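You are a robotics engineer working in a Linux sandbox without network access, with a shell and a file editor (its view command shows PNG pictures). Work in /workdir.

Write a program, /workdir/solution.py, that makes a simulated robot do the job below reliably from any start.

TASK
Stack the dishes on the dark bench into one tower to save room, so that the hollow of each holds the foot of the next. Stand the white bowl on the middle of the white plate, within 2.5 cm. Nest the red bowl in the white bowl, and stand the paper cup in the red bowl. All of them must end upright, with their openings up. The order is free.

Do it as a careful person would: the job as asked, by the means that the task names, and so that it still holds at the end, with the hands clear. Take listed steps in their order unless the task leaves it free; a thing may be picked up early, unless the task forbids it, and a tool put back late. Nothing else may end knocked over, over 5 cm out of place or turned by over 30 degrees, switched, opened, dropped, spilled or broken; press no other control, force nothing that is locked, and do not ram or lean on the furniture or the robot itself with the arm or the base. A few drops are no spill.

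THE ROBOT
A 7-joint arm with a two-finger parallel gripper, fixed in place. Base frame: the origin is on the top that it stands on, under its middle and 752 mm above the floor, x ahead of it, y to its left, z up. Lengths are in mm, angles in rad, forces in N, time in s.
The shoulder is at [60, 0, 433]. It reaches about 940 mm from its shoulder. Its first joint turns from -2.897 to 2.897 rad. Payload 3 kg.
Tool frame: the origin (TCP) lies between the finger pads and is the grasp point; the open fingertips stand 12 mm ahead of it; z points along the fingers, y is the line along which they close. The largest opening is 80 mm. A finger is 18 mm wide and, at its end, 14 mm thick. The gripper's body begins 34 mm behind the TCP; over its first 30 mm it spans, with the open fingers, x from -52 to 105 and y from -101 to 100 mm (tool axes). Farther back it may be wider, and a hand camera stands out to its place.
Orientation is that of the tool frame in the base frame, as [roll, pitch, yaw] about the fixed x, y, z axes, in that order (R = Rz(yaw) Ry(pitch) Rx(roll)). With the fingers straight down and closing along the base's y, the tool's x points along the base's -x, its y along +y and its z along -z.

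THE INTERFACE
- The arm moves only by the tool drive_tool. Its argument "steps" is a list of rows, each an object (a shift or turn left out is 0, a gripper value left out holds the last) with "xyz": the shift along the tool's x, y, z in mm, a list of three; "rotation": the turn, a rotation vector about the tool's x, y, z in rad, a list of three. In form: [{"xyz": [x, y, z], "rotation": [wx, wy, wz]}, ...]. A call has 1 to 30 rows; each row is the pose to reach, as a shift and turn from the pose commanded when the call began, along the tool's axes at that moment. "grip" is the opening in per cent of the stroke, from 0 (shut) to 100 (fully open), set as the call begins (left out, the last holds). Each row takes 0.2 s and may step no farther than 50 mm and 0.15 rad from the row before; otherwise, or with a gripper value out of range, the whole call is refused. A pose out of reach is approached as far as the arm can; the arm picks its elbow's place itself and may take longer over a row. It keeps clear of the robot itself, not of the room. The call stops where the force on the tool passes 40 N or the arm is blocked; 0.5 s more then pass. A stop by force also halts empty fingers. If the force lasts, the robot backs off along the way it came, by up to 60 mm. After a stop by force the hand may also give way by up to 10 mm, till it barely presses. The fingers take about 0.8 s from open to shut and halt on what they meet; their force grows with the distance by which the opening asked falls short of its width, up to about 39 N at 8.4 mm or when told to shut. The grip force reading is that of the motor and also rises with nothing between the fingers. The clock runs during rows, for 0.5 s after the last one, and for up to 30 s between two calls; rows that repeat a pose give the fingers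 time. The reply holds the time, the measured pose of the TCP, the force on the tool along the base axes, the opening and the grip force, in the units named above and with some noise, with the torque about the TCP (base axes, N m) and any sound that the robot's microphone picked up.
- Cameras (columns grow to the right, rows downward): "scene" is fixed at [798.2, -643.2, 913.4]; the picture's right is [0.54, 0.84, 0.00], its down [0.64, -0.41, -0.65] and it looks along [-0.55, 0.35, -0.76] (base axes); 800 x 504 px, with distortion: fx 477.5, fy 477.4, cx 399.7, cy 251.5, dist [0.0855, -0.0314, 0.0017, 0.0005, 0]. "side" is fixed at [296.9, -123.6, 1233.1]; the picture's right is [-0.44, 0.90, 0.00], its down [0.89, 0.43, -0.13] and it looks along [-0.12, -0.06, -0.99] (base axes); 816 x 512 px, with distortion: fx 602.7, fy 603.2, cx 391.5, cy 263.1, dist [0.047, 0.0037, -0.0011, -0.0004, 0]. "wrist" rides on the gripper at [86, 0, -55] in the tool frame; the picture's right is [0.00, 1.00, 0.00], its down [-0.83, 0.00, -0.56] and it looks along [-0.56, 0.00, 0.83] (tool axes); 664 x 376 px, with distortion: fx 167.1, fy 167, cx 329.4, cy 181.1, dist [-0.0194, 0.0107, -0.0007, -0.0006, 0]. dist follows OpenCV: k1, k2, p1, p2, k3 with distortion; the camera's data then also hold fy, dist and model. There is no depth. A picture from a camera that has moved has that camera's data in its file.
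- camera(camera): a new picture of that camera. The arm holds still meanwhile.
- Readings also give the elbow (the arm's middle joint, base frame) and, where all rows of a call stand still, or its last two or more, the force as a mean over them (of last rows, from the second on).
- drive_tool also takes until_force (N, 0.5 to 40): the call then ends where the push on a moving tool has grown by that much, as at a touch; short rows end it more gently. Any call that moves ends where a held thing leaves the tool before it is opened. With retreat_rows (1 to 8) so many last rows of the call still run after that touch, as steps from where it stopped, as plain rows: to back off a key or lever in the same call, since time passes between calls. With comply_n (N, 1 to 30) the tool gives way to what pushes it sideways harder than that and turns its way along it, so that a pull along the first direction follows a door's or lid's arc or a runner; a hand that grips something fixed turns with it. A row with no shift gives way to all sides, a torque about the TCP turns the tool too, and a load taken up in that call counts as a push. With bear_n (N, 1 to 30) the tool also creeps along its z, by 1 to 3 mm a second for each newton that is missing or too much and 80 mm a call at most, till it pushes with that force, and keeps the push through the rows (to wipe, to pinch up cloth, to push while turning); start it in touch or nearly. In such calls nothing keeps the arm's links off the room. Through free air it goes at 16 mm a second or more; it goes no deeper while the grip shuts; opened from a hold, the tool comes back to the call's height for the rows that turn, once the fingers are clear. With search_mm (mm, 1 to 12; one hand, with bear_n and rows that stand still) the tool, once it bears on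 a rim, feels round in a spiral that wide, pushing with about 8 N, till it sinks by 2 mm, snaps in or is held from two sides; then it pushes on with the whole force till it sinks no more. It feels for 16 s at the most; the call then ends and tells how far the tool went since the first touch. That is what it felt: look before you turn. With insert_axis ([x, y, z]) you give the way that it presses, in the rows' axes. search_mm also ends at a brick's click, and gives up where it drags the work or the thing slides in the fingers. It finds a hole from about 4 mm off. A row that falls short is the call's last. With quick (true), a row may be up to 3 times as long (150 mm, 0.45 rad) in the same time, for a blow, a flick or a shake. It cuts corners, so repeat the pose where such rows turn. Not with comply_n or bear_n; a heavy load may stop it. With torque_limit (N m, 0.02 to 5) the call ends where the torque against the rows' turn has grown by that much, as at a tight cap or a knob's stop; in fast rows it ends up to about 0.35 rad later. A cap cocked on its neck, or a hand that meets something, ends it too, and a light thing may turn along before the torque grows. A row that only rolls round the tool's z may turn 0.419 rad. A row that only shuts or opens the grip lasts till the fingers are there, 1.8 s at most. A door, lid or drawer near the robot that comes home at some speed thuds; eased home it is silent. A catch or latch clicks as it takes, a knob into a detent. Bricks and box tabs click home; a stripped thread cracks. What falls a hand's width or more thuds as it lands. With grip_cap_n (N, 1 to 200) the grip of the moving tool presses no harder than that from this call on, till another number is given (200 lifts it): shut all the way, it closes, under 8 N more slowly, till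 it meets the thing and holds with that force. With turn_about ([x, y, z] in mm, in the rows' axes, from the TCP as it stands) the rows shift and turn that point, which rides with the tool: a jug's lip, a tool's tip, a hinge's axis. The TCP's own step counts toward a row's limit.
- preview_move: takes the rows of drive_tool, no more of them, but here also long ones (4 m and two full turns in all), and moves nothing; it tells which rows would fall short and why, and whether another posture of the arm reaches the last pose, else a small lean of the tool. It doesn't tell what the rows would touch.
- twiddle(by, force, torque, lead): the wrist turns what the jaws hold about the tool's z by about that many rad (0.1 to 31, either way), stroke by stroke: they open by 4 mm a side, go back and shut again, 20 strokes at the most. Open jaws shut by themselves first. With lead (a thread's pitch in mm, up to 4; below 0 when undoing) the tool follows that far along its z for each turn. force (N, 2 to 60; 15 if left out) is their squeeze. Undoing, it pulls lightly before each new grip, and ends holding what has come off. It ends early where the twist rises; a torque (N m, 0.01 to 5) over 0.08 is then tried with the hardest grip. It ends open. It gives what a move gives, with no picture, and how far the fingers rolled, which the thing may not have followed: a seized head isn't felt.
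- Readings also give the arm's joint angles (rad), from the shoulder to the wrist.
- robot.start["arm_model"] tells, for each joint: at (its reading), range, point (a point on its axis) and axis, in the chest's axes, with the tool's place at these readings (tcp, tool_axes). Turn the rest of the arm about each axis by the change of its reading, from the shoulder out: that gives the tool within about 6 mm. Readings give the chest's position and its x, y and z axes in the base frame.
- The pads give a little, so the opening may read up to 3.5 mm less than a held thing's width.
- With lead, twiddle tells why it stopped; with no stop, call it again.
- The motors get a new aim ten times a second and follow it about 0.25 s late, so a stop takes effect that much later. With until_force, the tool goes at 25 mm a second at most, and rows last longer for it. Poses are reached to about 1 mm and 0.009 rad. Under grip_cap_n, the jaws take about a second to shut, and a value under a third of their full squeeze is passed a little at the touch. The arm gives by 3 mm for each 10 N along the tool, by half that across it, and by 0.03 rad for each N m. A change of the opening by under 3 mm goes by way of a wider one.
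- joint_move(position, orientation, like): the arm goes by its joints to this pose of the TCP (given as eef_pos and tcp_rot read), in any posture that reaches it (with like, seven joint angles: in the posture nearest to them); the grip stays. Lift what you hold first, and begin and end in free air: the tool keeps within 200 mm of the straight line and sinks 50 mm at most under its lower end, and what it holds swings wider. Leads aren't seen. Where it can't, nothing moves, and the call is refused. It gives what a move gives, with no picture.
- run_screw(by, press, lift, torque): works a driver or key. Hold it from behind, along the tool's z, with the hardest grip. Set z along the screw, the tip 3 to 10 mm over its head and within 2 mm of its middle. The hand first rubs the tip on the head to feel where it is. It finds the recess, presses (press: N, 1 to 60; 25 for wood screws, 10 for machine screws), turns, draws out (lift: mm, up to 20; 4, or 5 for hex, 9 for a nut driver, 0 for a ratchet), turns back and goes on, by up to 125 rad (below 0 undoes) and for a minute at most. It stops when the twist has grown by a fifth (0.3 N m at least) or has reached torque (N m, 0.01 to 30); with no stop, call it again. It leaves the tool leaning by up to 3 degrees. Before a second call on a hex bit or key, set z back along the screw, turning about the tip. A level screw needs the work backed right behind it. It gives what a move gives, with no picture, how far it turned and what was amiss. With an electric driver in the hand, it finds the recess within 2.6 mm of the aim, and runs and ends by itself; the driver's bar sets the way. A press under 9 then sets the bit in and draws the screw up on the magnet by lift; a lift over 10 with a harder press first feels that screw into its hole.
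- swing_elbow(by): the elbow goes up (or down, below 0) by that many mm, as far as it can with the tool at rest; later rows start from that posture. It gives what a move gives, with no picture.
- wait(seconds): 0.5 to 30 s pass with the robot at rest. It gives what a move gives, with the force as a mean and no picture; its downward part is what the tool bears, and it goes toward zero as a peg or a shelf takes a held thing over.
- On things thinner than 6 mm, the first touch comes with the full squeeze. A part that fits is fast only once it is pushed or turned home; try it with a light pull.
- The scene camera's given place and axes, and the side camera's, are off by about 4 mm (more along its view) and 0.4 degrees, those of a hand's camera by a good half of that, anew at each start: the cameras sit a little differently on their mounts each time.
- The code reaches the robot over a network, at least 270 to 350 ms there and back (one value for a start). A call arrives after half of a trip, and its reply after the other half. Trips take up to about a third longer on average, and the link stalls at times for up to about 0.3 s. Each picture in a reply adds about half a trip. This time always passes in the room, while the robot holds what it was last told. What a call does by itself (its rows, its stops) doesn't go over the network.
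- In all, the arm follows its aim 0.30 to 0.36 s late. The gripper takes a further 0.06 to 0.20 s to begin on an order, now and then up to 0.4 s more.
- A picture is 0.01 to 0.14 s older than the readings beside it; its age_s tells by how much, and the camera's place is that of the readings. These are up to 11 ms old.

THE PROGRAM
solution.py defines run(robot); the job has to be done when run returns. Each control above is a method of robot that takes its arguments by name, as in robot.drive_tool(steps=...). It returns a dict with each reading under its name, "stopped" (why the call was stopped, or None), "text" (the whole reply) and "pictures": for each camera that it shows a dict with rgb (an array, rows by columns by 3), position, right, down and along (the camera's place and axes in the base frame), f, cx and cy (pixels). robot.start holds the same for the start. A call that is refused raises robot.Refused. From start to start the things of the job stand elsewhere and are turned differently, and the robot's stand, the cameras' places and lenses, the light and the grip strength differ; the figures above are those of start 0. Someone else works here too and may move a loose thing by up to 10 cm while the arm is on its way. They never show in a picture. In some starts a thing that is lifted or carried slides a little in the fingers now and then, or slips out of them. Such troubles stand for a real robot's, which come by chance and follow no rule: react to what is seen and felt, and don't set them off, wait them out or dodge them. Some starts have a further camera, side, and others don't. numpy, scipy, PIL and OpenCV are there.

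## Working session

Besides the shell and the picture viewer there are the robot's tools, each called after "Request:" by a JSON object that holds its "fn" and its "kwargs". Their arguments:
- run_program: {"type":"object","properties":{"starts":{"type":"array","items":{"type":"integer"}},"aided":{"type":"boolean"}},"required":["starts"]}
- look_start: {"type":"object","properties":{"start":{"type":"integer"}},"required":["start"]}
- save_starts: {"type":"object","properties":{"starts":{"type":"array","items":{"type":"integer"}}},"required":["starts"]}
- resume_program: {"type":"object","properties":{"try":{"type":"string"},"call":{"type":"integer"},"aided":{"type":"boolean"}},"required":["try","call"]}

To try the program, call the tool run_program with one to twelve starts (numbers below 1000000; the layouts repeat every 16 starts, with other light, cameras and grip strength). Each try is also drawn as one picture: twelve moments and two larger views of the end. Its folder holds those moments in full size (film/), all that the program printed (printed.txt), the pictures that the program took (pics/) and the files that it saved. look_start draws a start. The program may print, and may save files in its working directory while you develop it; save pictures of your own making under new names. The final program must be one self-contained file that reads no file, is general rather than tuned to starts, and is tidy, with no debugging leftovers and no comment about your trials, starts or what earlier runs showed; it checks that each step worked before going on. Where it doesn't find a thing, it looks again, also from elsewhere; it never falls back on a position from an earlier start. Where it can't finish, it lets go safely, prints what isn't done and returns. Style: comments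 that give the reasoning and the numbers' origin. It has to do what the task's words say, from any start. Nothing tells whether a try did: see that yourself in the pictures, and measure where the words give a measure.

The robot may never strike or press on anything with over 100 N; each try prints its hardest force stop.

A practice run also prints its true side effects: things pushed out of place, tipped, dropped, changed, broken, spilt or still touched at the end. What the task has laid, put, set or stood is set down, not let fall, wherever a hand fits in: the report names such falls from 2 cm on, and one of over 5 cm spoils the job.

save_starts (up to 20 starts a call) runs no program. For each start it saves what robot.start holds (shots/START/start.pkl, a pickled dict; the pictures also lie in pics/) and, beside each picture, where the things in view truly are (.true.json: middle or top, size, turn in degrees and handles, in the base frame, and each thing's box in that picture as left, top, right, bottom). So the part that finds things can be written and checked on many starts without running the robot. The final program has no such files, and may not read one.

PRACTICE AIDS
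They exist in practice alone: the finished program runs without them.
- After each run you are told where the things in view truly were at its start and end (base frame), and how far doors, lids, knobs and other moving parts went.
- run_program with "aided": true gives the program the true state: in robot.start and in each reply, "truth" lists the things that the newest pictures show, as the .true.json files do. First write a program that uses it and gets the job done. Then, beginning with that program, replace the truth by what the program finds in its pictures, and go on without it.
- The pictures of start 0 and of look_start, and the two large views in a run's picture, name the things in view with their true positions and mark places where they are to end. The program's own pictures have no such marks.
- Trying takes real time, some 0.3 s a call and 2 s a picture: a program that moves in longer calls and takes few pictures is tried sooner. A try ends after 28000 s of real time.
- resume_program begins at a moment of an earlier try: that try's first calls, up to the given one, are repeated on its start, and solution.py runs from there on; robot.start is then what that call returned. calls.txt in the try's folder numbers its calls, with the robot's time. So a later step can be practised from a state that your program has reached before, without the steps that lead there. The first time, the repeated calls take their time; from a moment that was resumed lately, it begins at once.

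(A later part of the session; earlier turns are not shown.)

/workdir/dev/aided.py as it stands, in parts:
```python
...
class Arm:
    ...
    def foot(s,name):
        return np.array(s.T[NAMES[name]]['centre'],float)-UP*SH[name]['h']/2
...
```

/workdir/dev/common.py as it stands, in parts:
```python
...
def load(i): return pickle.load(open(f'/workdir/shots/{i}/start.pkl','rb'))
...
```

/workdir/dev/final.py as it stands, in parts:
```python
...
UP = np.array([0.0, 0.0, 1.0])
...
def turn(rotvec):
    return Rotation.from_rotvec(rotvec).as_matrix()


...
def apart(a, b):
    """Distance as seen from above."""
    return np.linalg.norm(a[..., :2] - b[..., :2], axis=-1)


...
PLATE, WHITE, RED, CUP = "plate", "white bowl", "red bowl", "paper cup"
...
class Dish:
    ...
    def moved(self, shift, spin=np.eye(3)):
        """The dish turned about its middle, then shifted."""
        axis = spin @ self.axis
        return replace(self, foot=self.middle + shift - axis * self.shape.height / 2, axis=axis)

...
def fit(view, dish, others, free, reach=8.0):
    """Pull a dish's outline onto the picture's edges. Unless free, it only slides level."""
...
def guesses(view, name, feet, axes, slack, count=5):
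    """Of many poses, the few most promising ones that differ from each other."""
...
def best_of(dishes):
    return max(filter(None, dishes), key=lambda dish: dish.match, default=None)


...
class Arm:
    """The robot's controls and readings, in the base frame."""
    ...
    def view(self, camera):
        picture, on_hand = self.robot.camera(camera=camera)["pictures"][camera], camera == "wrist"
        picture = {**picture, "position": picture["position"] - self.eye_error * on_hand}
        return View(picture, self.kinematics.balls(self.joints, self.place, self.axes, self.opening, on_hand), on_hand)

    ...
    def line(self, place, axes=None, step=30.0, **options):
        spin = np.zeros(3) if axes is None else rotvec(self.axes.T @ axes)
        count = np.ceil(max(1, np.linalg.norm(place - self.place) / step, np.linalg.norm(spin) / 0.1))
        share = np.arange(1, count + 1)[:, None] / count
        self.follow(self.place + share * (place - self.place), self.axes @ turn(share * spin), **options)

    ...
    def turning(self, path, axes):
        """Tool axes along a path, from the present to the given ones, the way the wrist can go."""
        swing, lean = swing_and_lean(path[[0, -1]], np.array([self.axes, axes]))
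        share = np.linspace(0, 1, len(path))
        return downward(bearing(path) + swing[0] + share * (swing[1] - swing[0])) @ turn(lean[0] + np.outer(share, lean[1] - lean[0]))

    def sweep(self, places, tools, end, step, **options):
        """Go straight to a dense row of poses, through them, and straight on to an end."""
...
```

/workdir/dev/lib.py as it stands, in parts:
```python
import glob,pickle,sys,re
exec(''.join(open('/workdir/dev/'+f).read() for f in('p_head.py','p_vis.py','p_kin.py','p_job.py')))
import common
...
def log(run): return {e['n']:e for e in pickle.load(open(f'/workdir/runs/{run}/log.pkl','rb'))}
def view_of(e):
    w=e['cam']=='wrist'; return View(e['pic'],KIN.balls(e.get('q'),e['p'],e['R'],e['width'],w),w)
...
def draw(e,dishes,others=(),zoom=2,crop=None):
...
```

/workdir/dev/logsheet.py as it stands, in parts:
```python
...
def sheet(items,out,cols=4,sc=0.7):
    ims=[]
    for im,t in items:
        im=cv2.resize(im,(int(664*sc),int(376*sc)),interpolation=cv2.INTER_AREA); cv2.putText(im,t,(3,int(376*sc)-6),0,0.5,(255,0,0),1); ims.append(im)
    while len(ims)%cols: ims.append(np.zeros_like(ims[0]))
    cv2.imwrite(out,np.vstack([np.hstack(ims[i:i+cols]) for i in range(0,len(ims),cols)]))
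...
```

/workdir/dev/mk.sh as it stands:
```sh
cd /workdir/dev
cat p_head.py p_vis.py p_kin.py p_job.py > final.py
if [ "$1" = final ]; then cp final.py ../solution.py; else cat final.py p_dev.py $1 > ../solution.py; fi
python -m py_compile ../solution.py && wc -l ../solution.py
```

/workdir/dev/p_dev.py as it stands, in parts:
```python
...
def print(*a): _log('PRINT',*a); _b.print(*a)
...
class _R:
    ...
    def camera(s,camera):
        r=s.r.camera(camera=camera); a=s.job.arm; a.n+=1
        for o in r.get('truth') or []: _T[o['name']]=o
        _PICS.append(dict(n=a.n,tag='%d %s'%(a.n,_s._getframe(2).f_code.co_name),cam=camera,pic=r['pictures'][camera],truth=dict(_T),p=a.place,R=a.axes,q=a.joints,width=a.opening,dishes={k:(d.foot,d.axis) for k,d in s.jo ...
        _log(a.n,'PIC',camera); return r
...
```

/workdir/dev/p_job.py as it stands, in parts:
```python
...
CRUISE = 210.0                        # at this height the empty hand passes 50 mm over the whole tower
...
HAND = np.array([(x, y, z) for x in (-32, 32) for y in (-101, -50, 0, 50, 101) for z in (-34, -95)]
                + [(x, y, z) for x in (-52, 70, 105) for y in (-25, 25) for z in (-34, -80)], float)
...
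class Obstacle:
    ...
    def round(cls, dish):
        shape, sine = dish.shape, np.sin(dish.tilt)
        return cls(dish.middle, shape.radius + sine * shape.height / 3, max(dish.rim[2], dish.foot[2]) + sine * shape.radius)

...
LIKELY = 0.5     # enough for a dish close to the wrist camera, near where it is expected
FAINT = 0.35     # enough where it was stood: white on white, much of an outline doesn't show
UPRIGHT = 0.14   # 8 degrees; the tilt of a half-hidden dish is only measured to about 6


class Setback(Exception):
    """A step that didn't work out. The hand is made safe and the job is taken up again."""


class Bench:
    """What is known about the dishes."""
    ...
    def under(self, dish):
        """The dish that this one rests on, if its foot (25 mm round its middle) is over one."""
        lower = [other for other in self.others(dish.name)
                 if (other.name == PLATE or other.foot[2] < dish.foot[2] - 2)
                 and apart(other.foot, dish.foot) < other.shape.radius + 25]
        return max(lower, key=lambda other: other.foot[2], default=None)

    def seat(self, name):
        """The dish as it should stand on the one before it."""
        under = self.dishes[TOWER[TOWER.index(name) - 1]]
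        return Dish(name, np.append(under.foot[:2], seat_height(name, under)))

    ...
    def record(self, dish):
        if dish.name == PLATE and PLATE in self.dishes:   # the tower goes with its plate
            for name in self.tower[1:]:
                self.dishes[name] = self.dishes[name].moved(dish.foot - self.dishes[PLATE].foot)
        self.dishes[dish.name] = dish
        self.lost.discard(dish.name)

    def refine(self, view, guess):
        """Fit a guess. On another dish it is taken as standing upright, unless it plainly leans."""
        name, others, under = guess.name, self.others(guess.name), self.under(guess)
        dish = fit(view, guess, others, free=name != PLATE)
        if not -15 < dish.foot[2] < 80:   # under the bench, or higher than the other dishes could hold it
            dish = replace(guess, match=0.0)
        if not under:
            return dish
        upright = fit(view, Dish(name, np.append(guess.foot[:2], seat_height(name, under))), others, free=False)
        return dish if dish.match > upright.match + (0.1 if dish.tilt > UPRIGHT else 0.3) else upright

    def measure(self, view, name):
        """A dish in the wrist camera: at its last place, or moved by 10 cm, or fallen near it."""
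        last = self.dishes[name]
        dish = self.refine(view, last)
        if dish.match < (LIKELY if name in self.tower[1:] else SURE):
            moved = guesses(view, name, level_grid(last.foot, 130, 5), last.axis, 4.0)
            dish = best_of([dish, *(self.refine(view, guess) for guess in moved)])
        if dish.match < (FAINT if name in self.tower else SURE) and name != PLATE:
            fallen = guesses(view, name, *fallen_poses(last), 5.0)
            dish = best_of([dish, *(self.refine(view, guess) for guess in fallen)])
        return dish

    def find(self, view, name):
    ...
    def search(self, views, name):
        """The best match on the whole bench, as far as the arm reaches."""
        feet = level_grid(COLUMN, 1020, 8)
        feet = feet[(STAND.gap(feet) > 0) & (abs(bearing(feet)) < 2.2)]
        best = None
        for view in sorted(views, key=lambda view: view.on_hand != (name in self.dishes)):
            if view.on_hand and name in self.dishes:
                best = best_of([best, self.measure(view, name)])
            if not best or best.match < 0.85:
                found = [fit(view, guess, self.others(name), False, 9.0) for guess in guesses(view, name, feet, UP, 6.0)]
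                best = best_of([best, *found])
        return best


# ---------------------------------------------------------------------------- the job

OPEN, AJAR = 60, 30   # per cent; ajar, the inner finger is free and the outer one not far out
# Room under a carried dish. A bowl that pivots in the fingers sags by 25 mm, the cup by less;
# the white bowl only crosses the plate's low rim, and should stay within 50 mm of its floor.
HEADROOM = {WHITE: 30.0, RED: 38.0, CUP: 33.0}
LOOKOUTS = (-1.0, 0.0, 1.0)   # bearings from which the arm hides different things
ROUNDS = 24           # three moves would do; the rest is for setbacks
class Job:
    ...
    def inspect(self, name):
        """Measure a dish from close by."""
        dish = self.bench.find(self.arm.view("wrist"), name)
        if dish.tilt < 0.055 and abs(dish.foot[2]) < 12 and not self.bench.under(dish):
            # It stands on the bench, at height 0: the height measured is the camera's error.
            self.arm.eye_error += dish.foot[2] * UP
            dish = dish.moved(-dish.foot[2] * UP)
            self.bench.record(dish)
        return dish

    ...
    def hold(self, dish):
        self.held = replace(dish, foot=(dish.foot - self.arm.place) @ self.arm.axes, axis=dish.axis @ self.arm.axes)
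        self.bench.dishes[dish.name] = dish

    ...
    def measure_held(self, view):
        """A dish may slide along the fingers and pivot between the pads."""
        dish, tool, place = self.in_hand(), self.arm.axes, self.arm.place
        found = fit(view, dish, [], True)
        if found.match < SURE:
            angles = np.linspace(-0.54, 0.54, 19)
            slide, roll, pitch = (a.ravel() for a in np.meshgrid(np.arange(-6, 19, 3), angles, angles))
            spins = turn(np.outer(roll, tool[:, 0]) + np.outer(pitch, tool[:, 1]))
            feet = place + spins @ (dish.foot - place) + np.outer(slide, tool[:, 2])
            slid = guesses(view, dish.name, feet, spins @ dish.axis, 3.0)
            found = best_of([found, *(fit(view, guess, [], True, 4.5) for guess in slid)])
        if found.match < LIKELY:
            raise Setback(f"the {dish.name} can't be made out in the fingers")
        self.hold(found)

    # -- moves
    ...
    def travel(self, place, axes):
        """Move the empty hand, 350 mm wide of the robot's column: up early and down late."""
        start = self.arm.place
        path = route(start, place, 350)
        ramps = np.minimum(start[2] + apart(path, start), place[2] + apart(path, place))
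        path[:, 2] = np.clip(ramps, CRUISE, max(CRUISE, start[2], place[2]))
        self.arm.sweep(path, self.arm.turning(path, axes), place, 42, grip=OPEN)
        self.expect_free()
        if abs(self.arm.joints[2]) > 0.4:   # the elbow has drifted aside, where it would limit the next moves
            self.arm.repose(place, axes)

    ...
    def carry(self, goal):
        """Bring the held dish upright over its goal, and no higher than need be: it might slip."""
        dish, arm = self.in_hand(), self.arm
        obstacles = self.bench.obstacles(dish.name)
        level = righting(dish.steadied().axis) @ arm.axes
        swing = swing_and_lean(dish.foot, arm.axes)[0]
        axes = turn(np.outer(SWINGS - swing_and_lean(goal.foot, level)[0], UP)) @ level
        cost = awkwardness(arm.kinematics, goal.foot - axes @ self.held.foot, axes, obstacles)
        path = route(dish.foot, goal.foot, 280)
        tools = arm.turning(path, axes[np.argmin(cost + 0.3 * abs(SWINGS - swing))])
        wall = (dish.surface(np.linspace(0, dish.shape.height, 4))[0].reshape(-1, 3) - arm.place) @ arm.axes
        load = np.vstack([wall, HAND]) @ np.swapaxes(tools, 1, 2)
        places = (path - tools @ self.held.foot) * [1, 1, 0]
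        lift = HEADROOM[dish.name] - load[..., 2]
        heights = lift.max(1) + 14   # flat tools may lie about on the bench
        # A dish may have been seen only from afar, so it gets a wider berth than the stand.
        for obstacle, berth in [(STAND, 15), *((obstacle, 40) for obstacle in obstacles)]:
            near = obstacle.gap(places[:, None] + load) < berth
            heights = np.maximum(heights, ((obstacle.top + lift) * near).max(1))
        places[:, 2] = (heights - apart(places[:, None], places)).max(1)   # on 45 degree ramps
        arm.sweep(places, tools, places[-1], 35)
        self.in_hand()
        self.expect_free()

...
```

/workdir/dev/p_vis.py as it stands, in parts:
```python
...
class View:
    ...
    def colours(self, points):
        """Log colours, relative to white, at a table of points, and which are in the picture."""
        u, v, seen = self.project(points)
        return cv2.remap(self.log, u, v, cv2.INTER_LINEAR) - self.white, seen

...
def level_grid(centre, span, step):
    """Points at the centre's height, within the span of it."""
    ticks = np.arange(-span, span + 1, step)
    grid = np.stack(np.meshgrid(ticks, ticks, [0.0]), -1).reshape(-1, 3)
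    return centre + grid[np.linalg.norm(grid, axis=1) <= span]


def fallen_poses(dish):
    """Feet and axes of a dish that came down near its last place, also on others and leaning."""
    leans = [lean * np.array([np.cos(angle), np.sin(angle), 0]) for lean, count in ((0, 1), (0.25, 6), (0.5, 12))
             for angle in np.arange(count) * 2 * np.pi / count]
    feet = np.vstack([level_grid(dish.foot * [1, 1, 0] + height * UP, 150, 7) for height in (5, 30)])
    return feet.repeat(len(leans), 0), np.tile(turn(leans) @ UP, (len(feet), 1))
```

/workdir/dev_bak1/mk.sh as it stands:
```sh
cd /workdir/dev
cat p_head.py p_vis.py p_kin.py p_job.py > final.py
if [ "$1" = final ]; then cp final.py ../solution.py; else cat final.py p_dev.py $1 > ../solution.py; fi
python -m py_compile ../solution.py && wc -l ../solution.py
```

```bash
cd /workdir; python3 - <<'E'
import pickle
L=pickle.load(open('runs/021_start318/log.pkl','rb'))
for e in L: print(e['tag'],{k[:5]:v['centre'] for k,v in e['truth'].items() if k in('serving plate','paper cup','basting bowl')})
E
grep -v "best\|SEE" runs/021_start318/log.txt | sed -n 8,22p | cut -c1-170; echo; grep -v "best" runs/021_start311/log.txt | grep -B5 -A14 "slipped" | cut -c1-210
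```

```text
1 survey {'basti': [400.0, 49.0, 34.0], 'servi': [535.0, 295.0, 13.0], 'paper': [750.0, 119.0, 56.0]}
2 survey {'basti': [400.0, 49.0, 34.0], 'servi': [535.0, 295.0, 13.0], 'paper': [750.0, 119.0, 56.0]}
3 survey {'basti': [400.0, 49.0, 34.0], 'servi': [535.0, 295.0, 13.0], 'paper': [750.0, 119.0, 56.0]}
5 inspect {'basti': [400.0, 49.0, 34.0], 'servi': [535.0, 295.0, 13.0], 'paper': [750.0, 119.0, 56.0]}
7 inspect {'basti': [400.0, 49.0, 34.0], 'servi': [535.0, 295.0, 13.0], 'paper': [750.0, 119.0, 56.0]}
11 stack {'basti': [540.0, 283.0, 87.0], 'servi': [543.0, 308.0, 13.0], 'paper': [750.0, 119.0, 56.0]}
18 stack {'basti': [543.0, 307.0, 39.0], 'servi': [543.0, 308.0, 13.0], 'paper': [750.0, 119.0, 56.0]}
20 inspect {'basti': [543.0, 307.0, 39.0], 'servi': [543.0, 308.0, 13.0], 'paper': [750.0, 119.0, 56.0]}
22 inspect {'basti': [543.0, 307.0, 39.0], 'servi': [543.0, 308.0, 13.0], 'paper': [750.0, 119.0, 56.0]}
26 stack {'basti': [543.0, 307.0, 39.0], 'servi': [543.0, 308.0, 13.0], 'paper': [750.0, 119.0, 56.0]}
33 stack {'basti': [543.0, 308.0, 39.0], 'servi': [543.0, 308.0, 13.0], 'paper': [750.0, 119.0, 56.0]}
35 inspect {'basti': [543.0, 308.0, 39.0], 'servi': [543.0, 308.0, 13.0], 'paper': [750.0, 119.0, 56.0]}
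37 inspect {'basti': [543.0, 308.0, 39.0], 'servi': [543.0, 308.0, 13.0], 'paper': [845.0, 145.0, 56.0]}
39 inspect {'basti': [543.0, 308.0, 39.0], 'servi': [543.0, 308.0, 13.0], 'paper': [845.0, 145.0, 56.0]}
41 inspect {'basti': [543.0, 308.0, 39.0], 'servi': [543.0, 308.0, 13.0], 'paper': [845.0, 145.0, 56.0]}
45 stack {'basti': [543.0, 308.0, 39.0], 'servi': [543.0, 308.0, 13.0], 'paper': [542.0, 307.0, 189.0]}
52 stack {'basti': [543.0, 308.0, 39.0], 'servi': [543.0, 308.0, 13.0], 'paper': [542.0, 306.0, 94.0]}
54 build {'basti': [543.0, 308.0, 39.0], 'servi': [543.0, 308.0, 13.0], 'paper': [542.0, 306.0, 94.0]}
7 PIC wrist
8 advance.pinch 16.6 [464.1, 73.2, 49.5] F [-0.4, -0.4, -0.5] T [0.0, -0.01, 0.0] w 47.9 0.0 [0.26, 0.62, -0.06, 2.38, 0.0, 0.43, 1.45]  
9 advance.pinch.grip 18.4 [464.1, 73.2, 49.5] F [0.43, 0.12, 0.05] T [-0.02, 0.05, 0.02] w 10.8 37.0 [0.26, 0.62, -0.06, 2.38, 0.0, 0.44, 1.45]  
   HOLD white bowl foot [398.9, 50.8, -0.0] tilt 0.0 m 0.92 err [-1.1, 1.8, -0.0] tt 0 
10 advance.carry 21.9 [591.0, 330.5, 105.9] F [0.7, -0.1, -3.6] T [0.18, -0.16, 0.02] w 9.8 36.9 [0.53, 0.87, 0.04, 1.59, -0.08, 0.97, 1.48]  
11 PIC wrist
   HOLD white bowl foot [540.4, 283.6, 53.6] tilt 2.5 m 0.83 err [-1.1, 0.9, 0.6] tt 3 shift [-2.5  0.5  2.3]
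12 advance.lower.lower 23.9 [590.5, 355.9, 106.0] F [-0.7, 0.2, -3.1] T [0.12, -0.17, -0.01] w 9.8 36.8 [0.56, 0.9, 0.05, 1.52, -0.08, 1.02, 1.51]  
13 advance.lower.lower 26.3 [593.5, 354.8, 75.2] F [0.1, -0.5, -3.9] T [0.19, -0.19, 0.02] w 9.8 36.7 [0.56, 0.98, 0.04, 1.47, -0.08, 0.99, 1.51]  
14 advance.lower.lower 29.4 [591.9, 355.7, 58.5] F [-0.1, -0.2, -1.5] T [0.18, -0.12, 0.01] w 9.8 37.4 [0.56, 1.01, 0.04, 1.45, -0.08, 0.97, 1.51] stopped in row 11: the 
   TOUCH dz 1.6 True
15 advance.release.grip 30.8 [591.9, 355.8, 58.6] F [-0.02, -0.03, -0.49] T [0.02, 0.0, 0.0] w 24.2 0.0 [0.56, 1.01, 0.04, 1.46, -0.08, 0.97, 1.51]  
16 advance.release.withdraw 32.4 [602.4, 362.7, 101.5] F [-0.1, -0.5, 0.5] T [0.03, 0.0, 0.01] w 24.2 0.0 [0.56, 0.96, 0.04, 1.43, -0.07, 1.05, 1.5]  
17 advance.release.withdraw 33.8 [600.8, 362.2, 152.0] F [0.3, -0.2, -0.2] T [-0.05, -0.01, -0.03] w 47.8 0.1 [0.56, 0.85, 0.04, 1.49, -0.07, 1.1, 1.5]  
18 PIC wrist

   SEE paper cup foot [235.2, -592.4, 0.0] tilt 0.3 m 0.95 err [-0.8, -0.1, -0.0] tt 0
44 advance.pinch 84.5 [254.3, -626.8, 92.9] F [0.3, 0.2, -0.3] T [0.0, -0.02, 0.0] w 48.1 0.0 [-1.25, 0.89, -0.02, 1.6, -0.02, 0.77, -1.76]  
45 advance.pinch.grip 86.2 [254.4, -626.8, 93.0] F [0.03, 0.22, 0.23] T [-0.02, 0.06, -0.05] w 3.4 23.8 [-1.25, 0.89, -0.02, 1.6, -0.02, 0.77, -1.75]  
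   HOLD paper cup foot [235.2, -591.8, -0.0] tilt 0.0 m 0.95 err [-0.8, 0.2, -0.0] tt 0 
46 advance.carry 89.7 [458.9, -458.0, 222.4] F [0.4, 1.1, 0.0] T [-0.06, 0.04, 0.01] w 0.1 12.8 [-0.96, 0.52, 0.12, 1.89, -0.12, 0.87, -1.7] stopped in row 14: the held thing left the tool; the commanded pose i
PRINT Setback: the paper cup slipped out of the fingers.
47 let_go.release.grip 91.0 [457.5, -458.2, 221.7] F [-0.1, 0.16, -0.12] T [0.0, 0.0, 0.0] w 23.9 0.1 [-0.96, 0.52, 0.12, 1.89, -0.12, 0.87, -1.7]  
48 let_go.release.withdraw 92.7 [462.5, -461.5, 266.0] F [-0.4, -0.2, -0.1] T [-0.01, -0.01, -0.02] w 23.9 0.2 [-0.96, 0.46, 0.12, 1.86, -0.11, 0.96, -1.71]  
49 let_go.release.withdraw 94.0 [464.1, -462.0, 316.3] F [0.0, -0.5, 0.2] T [-0.03, -0.04, -0.01] w 47.9 0.0 [-0.96, 0.39, 0.13, 1.82, -0.09, 1.06, -1.72]  
50 PIC scene
51 PIC side
52 PIC wrist
   SEE paper cup foot [356.3, -502.9, 1.8] tilt 0.6 m 0.89 err [0.5, -0.3, 1.8] tt 0
53 advance.approach.travel 99.0 [318.8, -461.0, 202.9] F [0.3, 0.0, -0.8] T [-0.04, 0.02, 0.0] w 47.9 0.1 [-1.13, 0.31, 0.07, 2.38, 0.04, 0.32, -1.87]  
54 PIC wrist
   SEE paper cup foot [354.5, -502.3, 1.6] tilt 0.3 m 0.96 err [-1.8, -0.1, 1.6] tt 0
   SEE paper cup foot [354.5, -502.3, 0.0] tilt 0.3 m 0.96 err [-1.8, -0.1, -0.0] tt 0
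55 advance.approach 100.9 [321.2, -468.1, 142.5] F [0.6, 0.8, -0.2] T [0.01, 0.0, -0.01] w 47.9 0.1 [-1.13, 0.49, 0.06, 2.33, 0.03, 0.2, -1.86]  
56 PIC wrist
   SEE paper cup foot [355.3, -502.1, -1.8] tilt 0.3 m 0.91 err [-0.9, 0.2, -1.8] tt 0
```

```bash
cd /workdir/dev; cat > x_318.py <<'E'

def run(robot):
    a=Arm(robot)
    def T(tag):
        r=robot.camera(camera='scene'); _b.print(tag,r['clock'],r['width'],{o['name'][:5]:(o['centre'],o['tilt']) for o in r['truth'] if o['name'] in('serving plate','basting bowl')})
    T('start')
    a.line(a.place+150*UP); T('up')
    a.line(np.array([591,330.5,200])); T('over')
    a.line(np.array([591,330.5,106])); T('down')
E
sh mk.sh x_318.py; sed -n 8,11p ../runs/021_start318/calls.txt; ls ../runs/021_start318/film
```

```text
1107 ../solution.py
8 16.6 s drive_tool
9 18.4 s drive_tool
10 21.9 s drive_tool
11 22.2 s camera
00_0s.png
01_11s.png
02_17s.png
03_30s.png
04_39s.png
05_50s.png
06_56s.png
07_68s.png
08_80s.png
09_92s.png
10_98s.png
11_108s.png
```

Request:
{"fn": "resume_program", "kwargs": {"try": "021_start318", "call": 9, "aided": true}}

```text
start 318: the program crashed; ended at 18 s after 1 calls; force stops 0; side effects: baste bowl is still touched; picture: runs/023_start318/film.png
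truly, at the start (base frame, mm): basting bowl middle [400.0, 49.0, 34.0], turned -74.0 degrees; serving plate middle [535.0, 295.0, 13.0], turned 53.0 degrees; dip bowl middle [683.0, 609.0, 34.0], turned 46.0 degrees; paper cup middle [750.0, 119.0, 56.0], turned -148.0 degrees
truly, at the end (base frame, mm): basting bowl middle [399.0, 48.0, 34.0], turned -73.0 degrees; serving plate middle [535.0, 295.0, 13.0], turned 53.0 degrees; dip bowl middle [683.0, 609.0, 34.0], turned 46.0 degrees; paper cup middle [750.0, 119.0, 56.0], turned -148.0 degrees; lifting hook middle [382.0, -280.0, 7.0], turned -139.0 degrees
Traceback (most recent call last):
  File "solution.py", line 1104, in run
    T('start')
    ~^^^^^^^^^
  File "solution.py", line 1103, in T
    r=robot.camera(camera='scene'); _b.print(tag,r['clock'],r['width'],{o['name'][:5]:(o['centre'],o['tilt']) for o in r['truth'] if o['name'] in('serving plate','basting bowl')})
                                                 ~^^^^^^^^^
KeyError: 'clock'
```

```bash
cd /workdir/dev; sed -i "s/r\['clock'\],r\['width'\],//" x_318.py; sh mk.sh x_318.py
```

```text
1107 ../solution.py
```

Request:
{"fn": "resume_program", "kwargs": {"try": "021_start318", "call": 9, "aided": true}}

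```text
start 318: the program ran to its end; ended at 27 s after 7 calls; force stops 0; side effects: baste bowl is still touched; picture: runs/024_start318/film.png
truly, at the start (base frame, mm): basting bowl middle [400.0, 49.0, 34.0], turned -74.0 degrees; serving plate middle [535.0, 295.0, 13.0], turned 53.0 degrees; dip bowl middle [683.0, 609.0, 34.0], turned 46.0 degrees; paper cup middle [750.0, 119.0, 56.0], turned -148.0 degrees
truly, at the end (base frame, mm): basting bowl middle [525.0, 306.0, 89.0], turned -72.0 degrees; serving plate middle [535.0, 295.0, 13.0], turned 53.0 degrees; dip bowl middle [683.0, 609.0, 34.0], turned 46.0 degrees; paper cup middle [750.0, 119.0, 56.0], turned -148.0 degrees
start {'basti': ([399.0, 48.0, 34.0], 0), 'servi': ([535.0, 295.0, 13.0], 0)}
up {'basti': ([401.0, 50.0, 183.0], 2), 'servi': ([535.0, 295.0, 13.0], 0)}
over {'basti': ([524.0, 308.0, 181.0], 2), 'servi': ([535.0, 295.0, 13.0], 0)}
down {'basti': ([525.0, 306.0, 89.0], 2), 'servi': ([535.0, 295.0, 13.0], 0)}
```

```bash
cd /workdir/dev; python3 - <<'E'
import pickle
e=[e for e in pickle.load(open('../runs/021_start318/log.pkl','rb')) if e['n']==11][0]
D={k:v[0].round(1).tolist() for k,v in e['dishes'].items()}; D['white bowl']=[398.9,50.8,0]
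open('x_318.py','w').write('''
def run(robot):
    j=Job(_R(robot)); a=j.arm
    for k,f in %r.items(): j.bench.record(Dish(k,np.array(f,float)))
    j.hold(j.bench.dishes[WHITE])
    def T(tag):
        r=robot.camera(camera='scene'); _b.print(tag,a.place,a.opening,{o['name'][:5]:(o['centre'],o['tilt']) for o in r['truth'] if o['name'] in('serving plate','basting bowl')})
    fol=a.follow
    def follow(P,A,**o):
        _b.print((P+A@j.held.foot).round().tolist())
        fol(P,A,**o)
    a.follow=follow
    j.carry(j.bench.seat(WHITE)); T('end')
'''%D)
E
sh mk.sh x_318.py
```

```text
1111 ../solution.py
```

Request:
{"fn": "resume_program", "kwargs": {"try": "021_start318", "call": 9, "aided": true}}

```text
start 318: the program ran to its end; ended at 22 s after 2 calls; force stops 0; side effects: baste bowl is still touched; picture: runs/025_start318/film.png
truly, at the start (base frame, mm): basting bowl middle [400.0, 49.0, 34.0], turned -74.0 degrees; serving plate middle [535.0, 295.0, 13.0], turned 53.0 degrees; dip bowl middle [683.0, 609.0, 34.0], turned 46.0 degrees; paper cup middle [750.0, 119.0, 56.0], turned -148.0 degrees
truly, at the end (base frame, mm): basting bowl middle [540.0, 283.0, 87.0], turned -49.0 degrees; serving plate middle [545.0, 313.0, 13.0], turned 53.0 degrees; dip bowl middle [683.0, 609.0, 34.0], turned 46.0 degrees; paper cup middle [750.0, 119.0, 56.0], turned -148.0 degrees
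[[399.0, 51.0, 11.0], [399.0, 51.0, 34.0], [410.0, 69.0, 44.0], [425.0, 95.0, 44.0], [439.0, 119.0, 54.0], [455.0, 146.0, 56.0], [472.0, 173.0, 56.0], [488.0, 201.0, 56.0], [505.0, 229.0, 56.0], [522.0, 257.0, 56.0], [533.0, 276.0, 56.0], [539.0, 285.0, 56.0]]
end [590.9 331.  106.2] 9.8 {'basti': ([540.0, 283.0, 86.0], 2), 'servi': ([545.0, 313.0, 13.0], 0)}
```

```bash
cd /workdir/dev; sed -i 's/^        fol(P,A,\*\*o)/        for s in (slice(0,4),slice(4,5),slice(5,6),slice(6,7),slice(7,12)): fol(P[s],A[s],**o); T(s.stop)/' x_318.py; sh mk.sh x_318.py
```

```text
1111 ../solution.py
```

Request:
{"fn": "resume_program", "kwargs": {"try": "021_start318", "call": 9, "aided": true}}

```text
start 318: the program ran to its end; ended at 29 s after 11 calls; force stops 0; side effects: baste bowl is still touched; picture: runs/026_start318/film.png
truly, at the start (base frame, mm): basting bowl middle [400.0, 49.0, 34.0], turned -74.0 degrees; serving plate middle [535.0, 295.0, 13.0], turned 53.0 degrees; dip bowl middle [683.0, 609.0, 34.0], turned 46.0 degrees; paper cup middle [750.0, 119.0, 56.0], turned -148.0 degrees
truly, at the end (base frame, mm): basting bowl middle [542.0, 285.0, 78.0], turned -50.0 degrees; serving plate middle [535.0, 295.0, 13.0], turned 53.0 degrees; dip bowl middle [683.0, 609.0, 34.0], turned 46.0 degrees; paper cup middle [750.0, 119.0, 56.0], turned -148.0 degrees
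[[399.0, 51.0, 11.0], [399.0, 51.0, 34.0], [410.0, 69.0, 44.0], [425.0, 95.0, 44.0], [439.0, 119.0, 54.0], [455.0, 146.0, 56.0], [472.0, 173.0, 56.0], [488.0, 201.0, 56.0], [505.0, 229.0, 56.0], [522.0, 257.0, 56.0], [533.0, 276.0, 56.0], [539.0, 285.0, 56.0]]
4 [491.1 125.7  93.2] 13.0 {'basti': ([433.0, 95.0, 66.0], 11), 'servi': ([535.0, 295.0, 13.0], 0)}
5 [498.6 151.3 105. ] 11.6 {'basti': ([442.0, 119.0, 77.0], 11), 'servi': ([535.0, 295.0, 13.0], 0)}
6 [514.1 182.2 105.6] 11.6 {'basti': ([460.0, 146.0, 78.0], 11), 'servi': ([535.0, 295.0, 13.0], 0)}
7 [531.2 210.2 106.3] 11.6 {'basti': ([478.0, 172.0, 78.0], 11), 'servi': ([535.0, 295.0, 13.0], 0)}
12 [588.8 331.1 106.1] 11.6 {'basti': ([542.0, 286.0, 78.0], 11), 'servi': ([535.0, 295.0, 13.0], 0)}
end [588.8 331.1 106.1] 11.6 {'basti': ([542.0, 285.0, 78.0], 11), 'servi': ([535.0, 295.0, 13.0], 0)}
```

```bash
cd /workdir/dev; python3 - <<'E'
p=open('p_job.py').read()
i=p.index('# Room under a carried dish.'); k=p.index('LOOKOUTS =')
p=p[:i]+'''HEADROOM = 28.0       # under a dish over its goal: it may have sagged by 25 mm in the fingers
'''+p[k:]
old=p[p.index('        lift = HEADROOM'):p.index('        # A dish may have been seen only from afar')]
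p=p.replace(old,'''        heights = (45 - load[..., 2]).max(1)   # flat tools may lie about on the bench
        # On the way a bowl gets more room: when the grip gives it droops, and would drag what it met.
        headroom = np.minimum(HEADROOM + apart(path, goal.foot), 33 if dish.name == CUP else 52)
        lift = headroom[:, None] - load[..., 2]
''')
old=p[p.index('        found = fit(view, dish, [], True)\n'):p.index('        if found.match < LIKELY:\n            raise Setback(f"the {dish.name} can')]
p=p.replace(old,'''        angles = np.linspace(-0.54, 0.54, 19)
        slide, roll, pitch = (a.ravel() for a in np.meshgrid(np.arange(-6, 19, 3), angles, angles))
        spins = turn(np.outer(roll, tool[:, 0]) + np.outer(pitch, tool[:, 1]))
        feet = place + spins @ (dish.foot - place) + np.outer(slide, tool[:, 2])
        found = fit(view, dish, [], True)
        slid = best_of(fit(view, guess, [], True, 4.5) for guess in guesses(view, dish.name, feet, spins @ dish.axis, 3.0))
        # A rim seen at a slant looks much the same when tilted the other way, so a slide must be plain.
        if slid and slid.match > found.match + 0.08:
            found = slid
''')
p=p.replace('''        dish = self.bench.find(self.arm.view("wrist"), name)
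        if dish.tilt < 0.055 and abs(dish.foot[2]) < 12 and not self.bench.under(dish):
            # It stands on the bench, at height 0: the height measured is the camera's error.
            self.arm.eye_error += dish.foot[2] * UP
            dish = dish.moved(-dish.foot[2] * UP)
            self.bench.record(dish)
''','''        bench, view = self.bench, self.arm.view("wrist")
        if apart(bench.dishes[name].foot, bench.dishes[PLATE].foot) < 150:
            plate = bench.measure(view, PLATE)   # first, lest its rim be taken for the dish's own
            if plate.match >= LIKELY:
                bench.record(plate)
        dish = bench.find(view, name)
        if dish.tilt < 0.055 and abs(dish.foot[2]) < 12 and not bench.under(dish):
            # It stands on the bench, at height 0: the height measured is the camera's error.
            self.arm.eye_error += dish.foot[2] * UP
            dish = dish.moved(-dish.foot[2] * UP)
            bench.record(dish)
''')
open('p_job.py','w').write(p)
E
sh mk.sh; python3 t_plan.py | cut -c1-250 | head -8
python3 - <<'E'
import pickle
for r in('017_start200','017_start201','017_start206'):
    L=pickle.load(open(f'/workdir/runs/{r}/log.pkl','rb'))
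    print(r,[(e['n'],e['cam'][:2],e['truth']['paper cup']['centre'],e['truth']['paper cup']['tilt']) for e in L if e['truth']['paper cup']['tilt']>45][:7], L[-1]['truth']['paper cup'])
E
```

```text
1104 ../solution.py
0  whi s+1 p+0.0 sw1.6 strain 0.0/0.0 carry 0.1 j4 2.72 zmax 78 high9/24 | red s+1 p+0.0 sw2.4 strain 0.0/0.1 carry 0.0 j4 2.64 zmax 125 high9/15 | pap s+1 p+0.0 sw1.6 strain 0.0/0.0 carry 0.4 j4 2.78 zmax 131 high9/14 1.1s
1  whi s-1 p+0.0 sw-0.2 strain 0.0/0.0 carry 0.1 j4 2.72 zmax 78 high9/17 | red s-1 p+0.0 sw-0.4 strain 0.0/0.0 carry 0.0 j4 2.52 zmax 125 high9/13 | pap s-1 p+0.0 sw-1.6 strain 0.1/0.2 carry 0.4 j4 2.78 zmax 131 high10/12 1.1s
2  whi s+1 p+0.0 sw1.2 strain 0.0/0.0 carry 0.0 j4 2.58 zmax 78 high8/14 | red s-1 p+0.0 sw1.4 strain 0.1/0.0 carry 0.0 j4 2.40 zmax 125 high11/14 | pap s-1 p+0.0 sw1.2 strain 0.0/0.0 carry 0.0 j4 2.40 zmax 131 high9/14 1.1s
3  whi s+1 p+0.0 sw1.4 strain 0.0/0.0 carry 0.0 j4 2.64 zmax 78 high8/21 | red s+1 p+0.0 sw1.4 strain 0.0/0.0 carry 0.0 j4 2.51 zmax 125 high9/13 | pap s+1 p+0.0 sw1.6 strain 0.0/0.0 carry 0.7 j4 2.83 zmax 131 high9/15 1.1s
4  whi s-1 p+0.0 sw-0.6 strain 0.0/0.0 carry 0.0 j4 2.59 zmax 78 high8/17 | red s-1 p+0.0 sw-0.8 strain 0.0/0.0 carry 0.0 j4 2.56 zmax 125 high10/17 | pap s-1 p+0.0 sw-1.4 strain 0.0/0.0 carry 0.7 j4 2.83 zmax 131 high9/17 1.0s
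5  whi s+1 p+0.0 sw1.4 strain 0.0/0.0 carry 0.0 j4 2.68 zmax 129 high15/20 | red s+1 p+0.0 sw1.4 strain 0.0/0.0 carry 0.1 j4 2.70 zmax 125 high10/18 | pap s+1 p+0.3 sw1.0 strain 0.0/0.0 carry 0.8 j4 2.84 zmax 131 high10/20 1.0s
6  whi s-1 p+0.0 sw-0.6 strain 0.0/0.0 carry 0.0 j4 2.16 zmax 78 high7/12 | red s-1 p+0.0 sw-1.2 strain 0.0/0.0 carry 0.0 j4 2.63 zmax 125 high10/20 | pap s-1 p+0.0 sw-1.2 strain 0.0/0.0 carry 0.0 j4 2.55 zmax 131 high9/14 1.1s
7  whi s+1 p+0.0 sw1.4 strain 0.0/0.0 carry 0.0 j4 2.63 zmax 78 high7/15 | red s-1 p+0.0 sw2.0 strain 0.1/0.0 carry 0.0 j4 2.37 zmax 125 high11/14 | pap s+1 p+0.0 sw1.8 strain 0.0/0.0 carry 0.0 j4 1.90 zmax 131 high9/17 0.8s
017_start200 [(78, 'sc', [759.0, -17.0, 37.0], 82), (79, 'si', [759.0, -17.0, 37.0], 82), (80, 'wr', [759.0, -17.0, 37.0], 82), (82, 'sc', [759.0, -17.0, 37.0], 82), (83, 'si', [759.0, -17.0, 37.0], 82), (84, 'wr', [759.0, -17.0, 37.0], 82), (87, 'sc', [759.0, -17.0, 37.0], 82)] {'name': 'paper cup', 'centre': [759.0, -17.0, 37.0], 'size': [90.0, 88.0, 112.0], 'yaw': -111.0, 'tilt': 82, 'foot_top_z': [-24.0, 99.0]}
017_start201 [(83, 'sc', [344.0, -93.0, 96.0], 59), (84, 'si', [344.0, -93.0, 96.0], 59), (85, 'wr', [344.0, -93.0, 96.0], 59), (88, 'sc', [344.0, -93.0, 96.0], 59), (89, 'si', [344.0, -93.0, 96.0], 59), (90, 'wr', [344.0, -93.0, 96.0], 59), (92, 'sc', [344.0, -93.0, 96.0], 59)] {'name': 'paper cup', 'centre': [204.0, -262.0, 37.0], 'size': [90.0, 88.0, 112.0], 'yaw': 142.0, 'tilt': 83, 'foot_top_z': [-14.0, 87.0]}
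017_start206 [(96, 'sc', [538.0, 296.0, 98.0], 65), (97, 'si', [538.0, 296.0, 98.0], 65), (98, 'wr', [538.0, 296.0, 98.0], 65), (100, 'sc', [538.0, 296.0, 98.0], 65), (101, 'si', [538.0, 296.0, 98.0], 65), (102, 'wr', [538.0, 296.0, 98.0], 65), (104, 'wr', [538.0, 296.0, 98.0], 65)] {'name': 'paper cup', 'centre': [535.0, 297.0, 94.0], 'size': [90.0, 88.0, 112.0], 'yaw': -121.0, 'tilt': 0, 'foot_top_z': [38.0, 150.0]}
```

```bash
cd /workdir/dev; python3 - <<'E'
p=open('p_vis.py').read()
i=p.index('def fallen_poses')
p=p[:i]+'''def fallen_poses(view, dish, span, leans):
    """Feet and axes of a dish that came down within the span, on the bench or in the bowls."""
    shape, poses = dish.shape, []
    grid = level_grid(dish.foot * [1, 1, 0], span, 7)
    for lean, floor in product(leans, (3, 35)):
        for heading in np.arange(0, 2 * np.pi, 0.25 / max(np.sin(lean), 0.01)):
            axis = turn([lean * np.cos(heading), lean * np.sin(heading), 0]) @ UP
            feet = grid + (floor + shape.wall[0][0] * np.sin(lean)) * UP
            # These are many, so those are left out whose opening would lie on the dark bench.
            bright = view.colours((feet + shape.height * axis)[None])[0][0].max(-1) > -0.85
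            poses.append(np.hstack(np.broadcast_arrays(feet[bright], axis)))
    return np.hsplit(np.vstack(poses), 2)
'''
open('p_vis.py','w').write(p)
p=open('p_job.py').read()
p=p.replace('''UPRIGHT = 0.14 ''','''UPRIGHT = 0.14 ''')
p=p.replace('''

class Setback''','''LYING = 1.44     # the tilt of the cup on its side; a bowl rights itself from over 0.5


class Setback''',1)
p=p.replace('''            fallen = guesses(view, name, *fallen_poses(last), 5.0)
''','''            leans = np.linspace(0, LYING, 7)[:7 if name == CUP else 3]
            fallen = guesses(view, name, *fallen_poses(view, last, 150, leans), 5.0)
''')
p=p.replace('''                best = best_of([best, *found])
        return best
''','''                best = best_of([best, *found])
            if name == CUP and name in self.dishes and (not best or best.match < 0.85):   # it may have rolled
                rolled = guesses(view, name, *fallen_poses(view, self.dishes[name], 450, [LYING]), 5.0)
                best = best_of([best, *(self.refine(view, guess) for guess in rolled)])
        return best
''')
p=p.replace('dish.foot[2] < 80:','dish.foot[2] < 90:')
p=p.replace('''        path[:, 2] = np.clip(ramps, CRUISE, max(CRUISE, start[2], place[2]))
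        self.arm.sweep(path, self.arm.turning(path, axes), place, 42, grip=OPEN)
''','''        tools = self.arm.turning(path, axes)
        cruise = CRUISE - min(0, (tools[:, 2] @ HAND.T).min())   # a hand that leans far hangs lower
        path[:, 2] = np.clip(ramps, cruise, max(cruise, start[2], place[2]))
        self.arm.sweep(path, tools, place, 42, grip=OPEN)
''')
open('p_job.py','w').write(p)
E
cat > t6.py <<'E'
from lib import *
import time
np.set_printoptions(precision=1,suppress=True)
def bench_of(e):
    b=Bench(); b.dishes={k:Dish(k,*v) for k,v in e['dishes'].items()}; b.tower=list(e['tower']); b.lost=set(e['lost']); return b
ims=[]
for run,ns in(('017_start200',(78,79,80)),('017_start201',(83,84,85)),('017_start206',(96,97,98)),('017_start202',(78,79,80))):
    L=log(run); b=bench_of(L[ns[0]])
    for n in ns:
        e=L[n]; v=view_of(e); t=time.process_time(); d=b.search([v],CUP); T=e['truth']['paper cup']
        print(run,e['cam'],'%.2f'%d.match,'tilt %.0f/%d'%(np.degrees(d.tilt),T['tilt']),d.middle-T['centre'],'%.1fs'%(time.process_time()-t))
        ims.append((draw(e,[d],crop=np.array(T['centre'])),run+e['cam']))
sheet(ims,'/workdir/dev/s.png',cols=3,sc=0.65)
E
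python3 t6.py
```

```text
017_start200 scene 0.96 tilt 91/82 [16.9  2.5  8.7] 15.3s
017_start200 side 0.48 tilt 86/82 [-149.9  176.3    4.3] 15.6s
017_start200 wrist 0.98 tilt 84/82 [-3.2 -0.1  5.3] 7.4s
017_start201 scene 0.94 tilt 61/59 [  6.4  19.5 -13. ] 14.3s
017_start201 side 0.57 tilt 0/59 [ 30.1  41.8 -40. ] 14.9s
017_start201 wrist 0.56 tilt 0/59 [ 20.   20.2 -35. ] 23.8s
017_start206 scene 0.80 tilt 80/65 [ -5.5   6.  -25.5] 9.9s
017_start206 side 0.40 tilt 79/65 [-43.9  35.6 -21. ] 12.7s
017_start206 wrist 0.55 tilt 80/65 [-35.7   0.  -28.5] 21.2s
017_start202 scene 0.74 tilt 65/37 [-16.4  20.3  -9.9] 15.4s
017_start202 side 0.36 tilt 82/37 [ 22.6  87.4 -58. ] 18.2s
017_start202 wrist 0.83 tilt 37/37 [-2.6  0.1 -0.7] 24.6s
```

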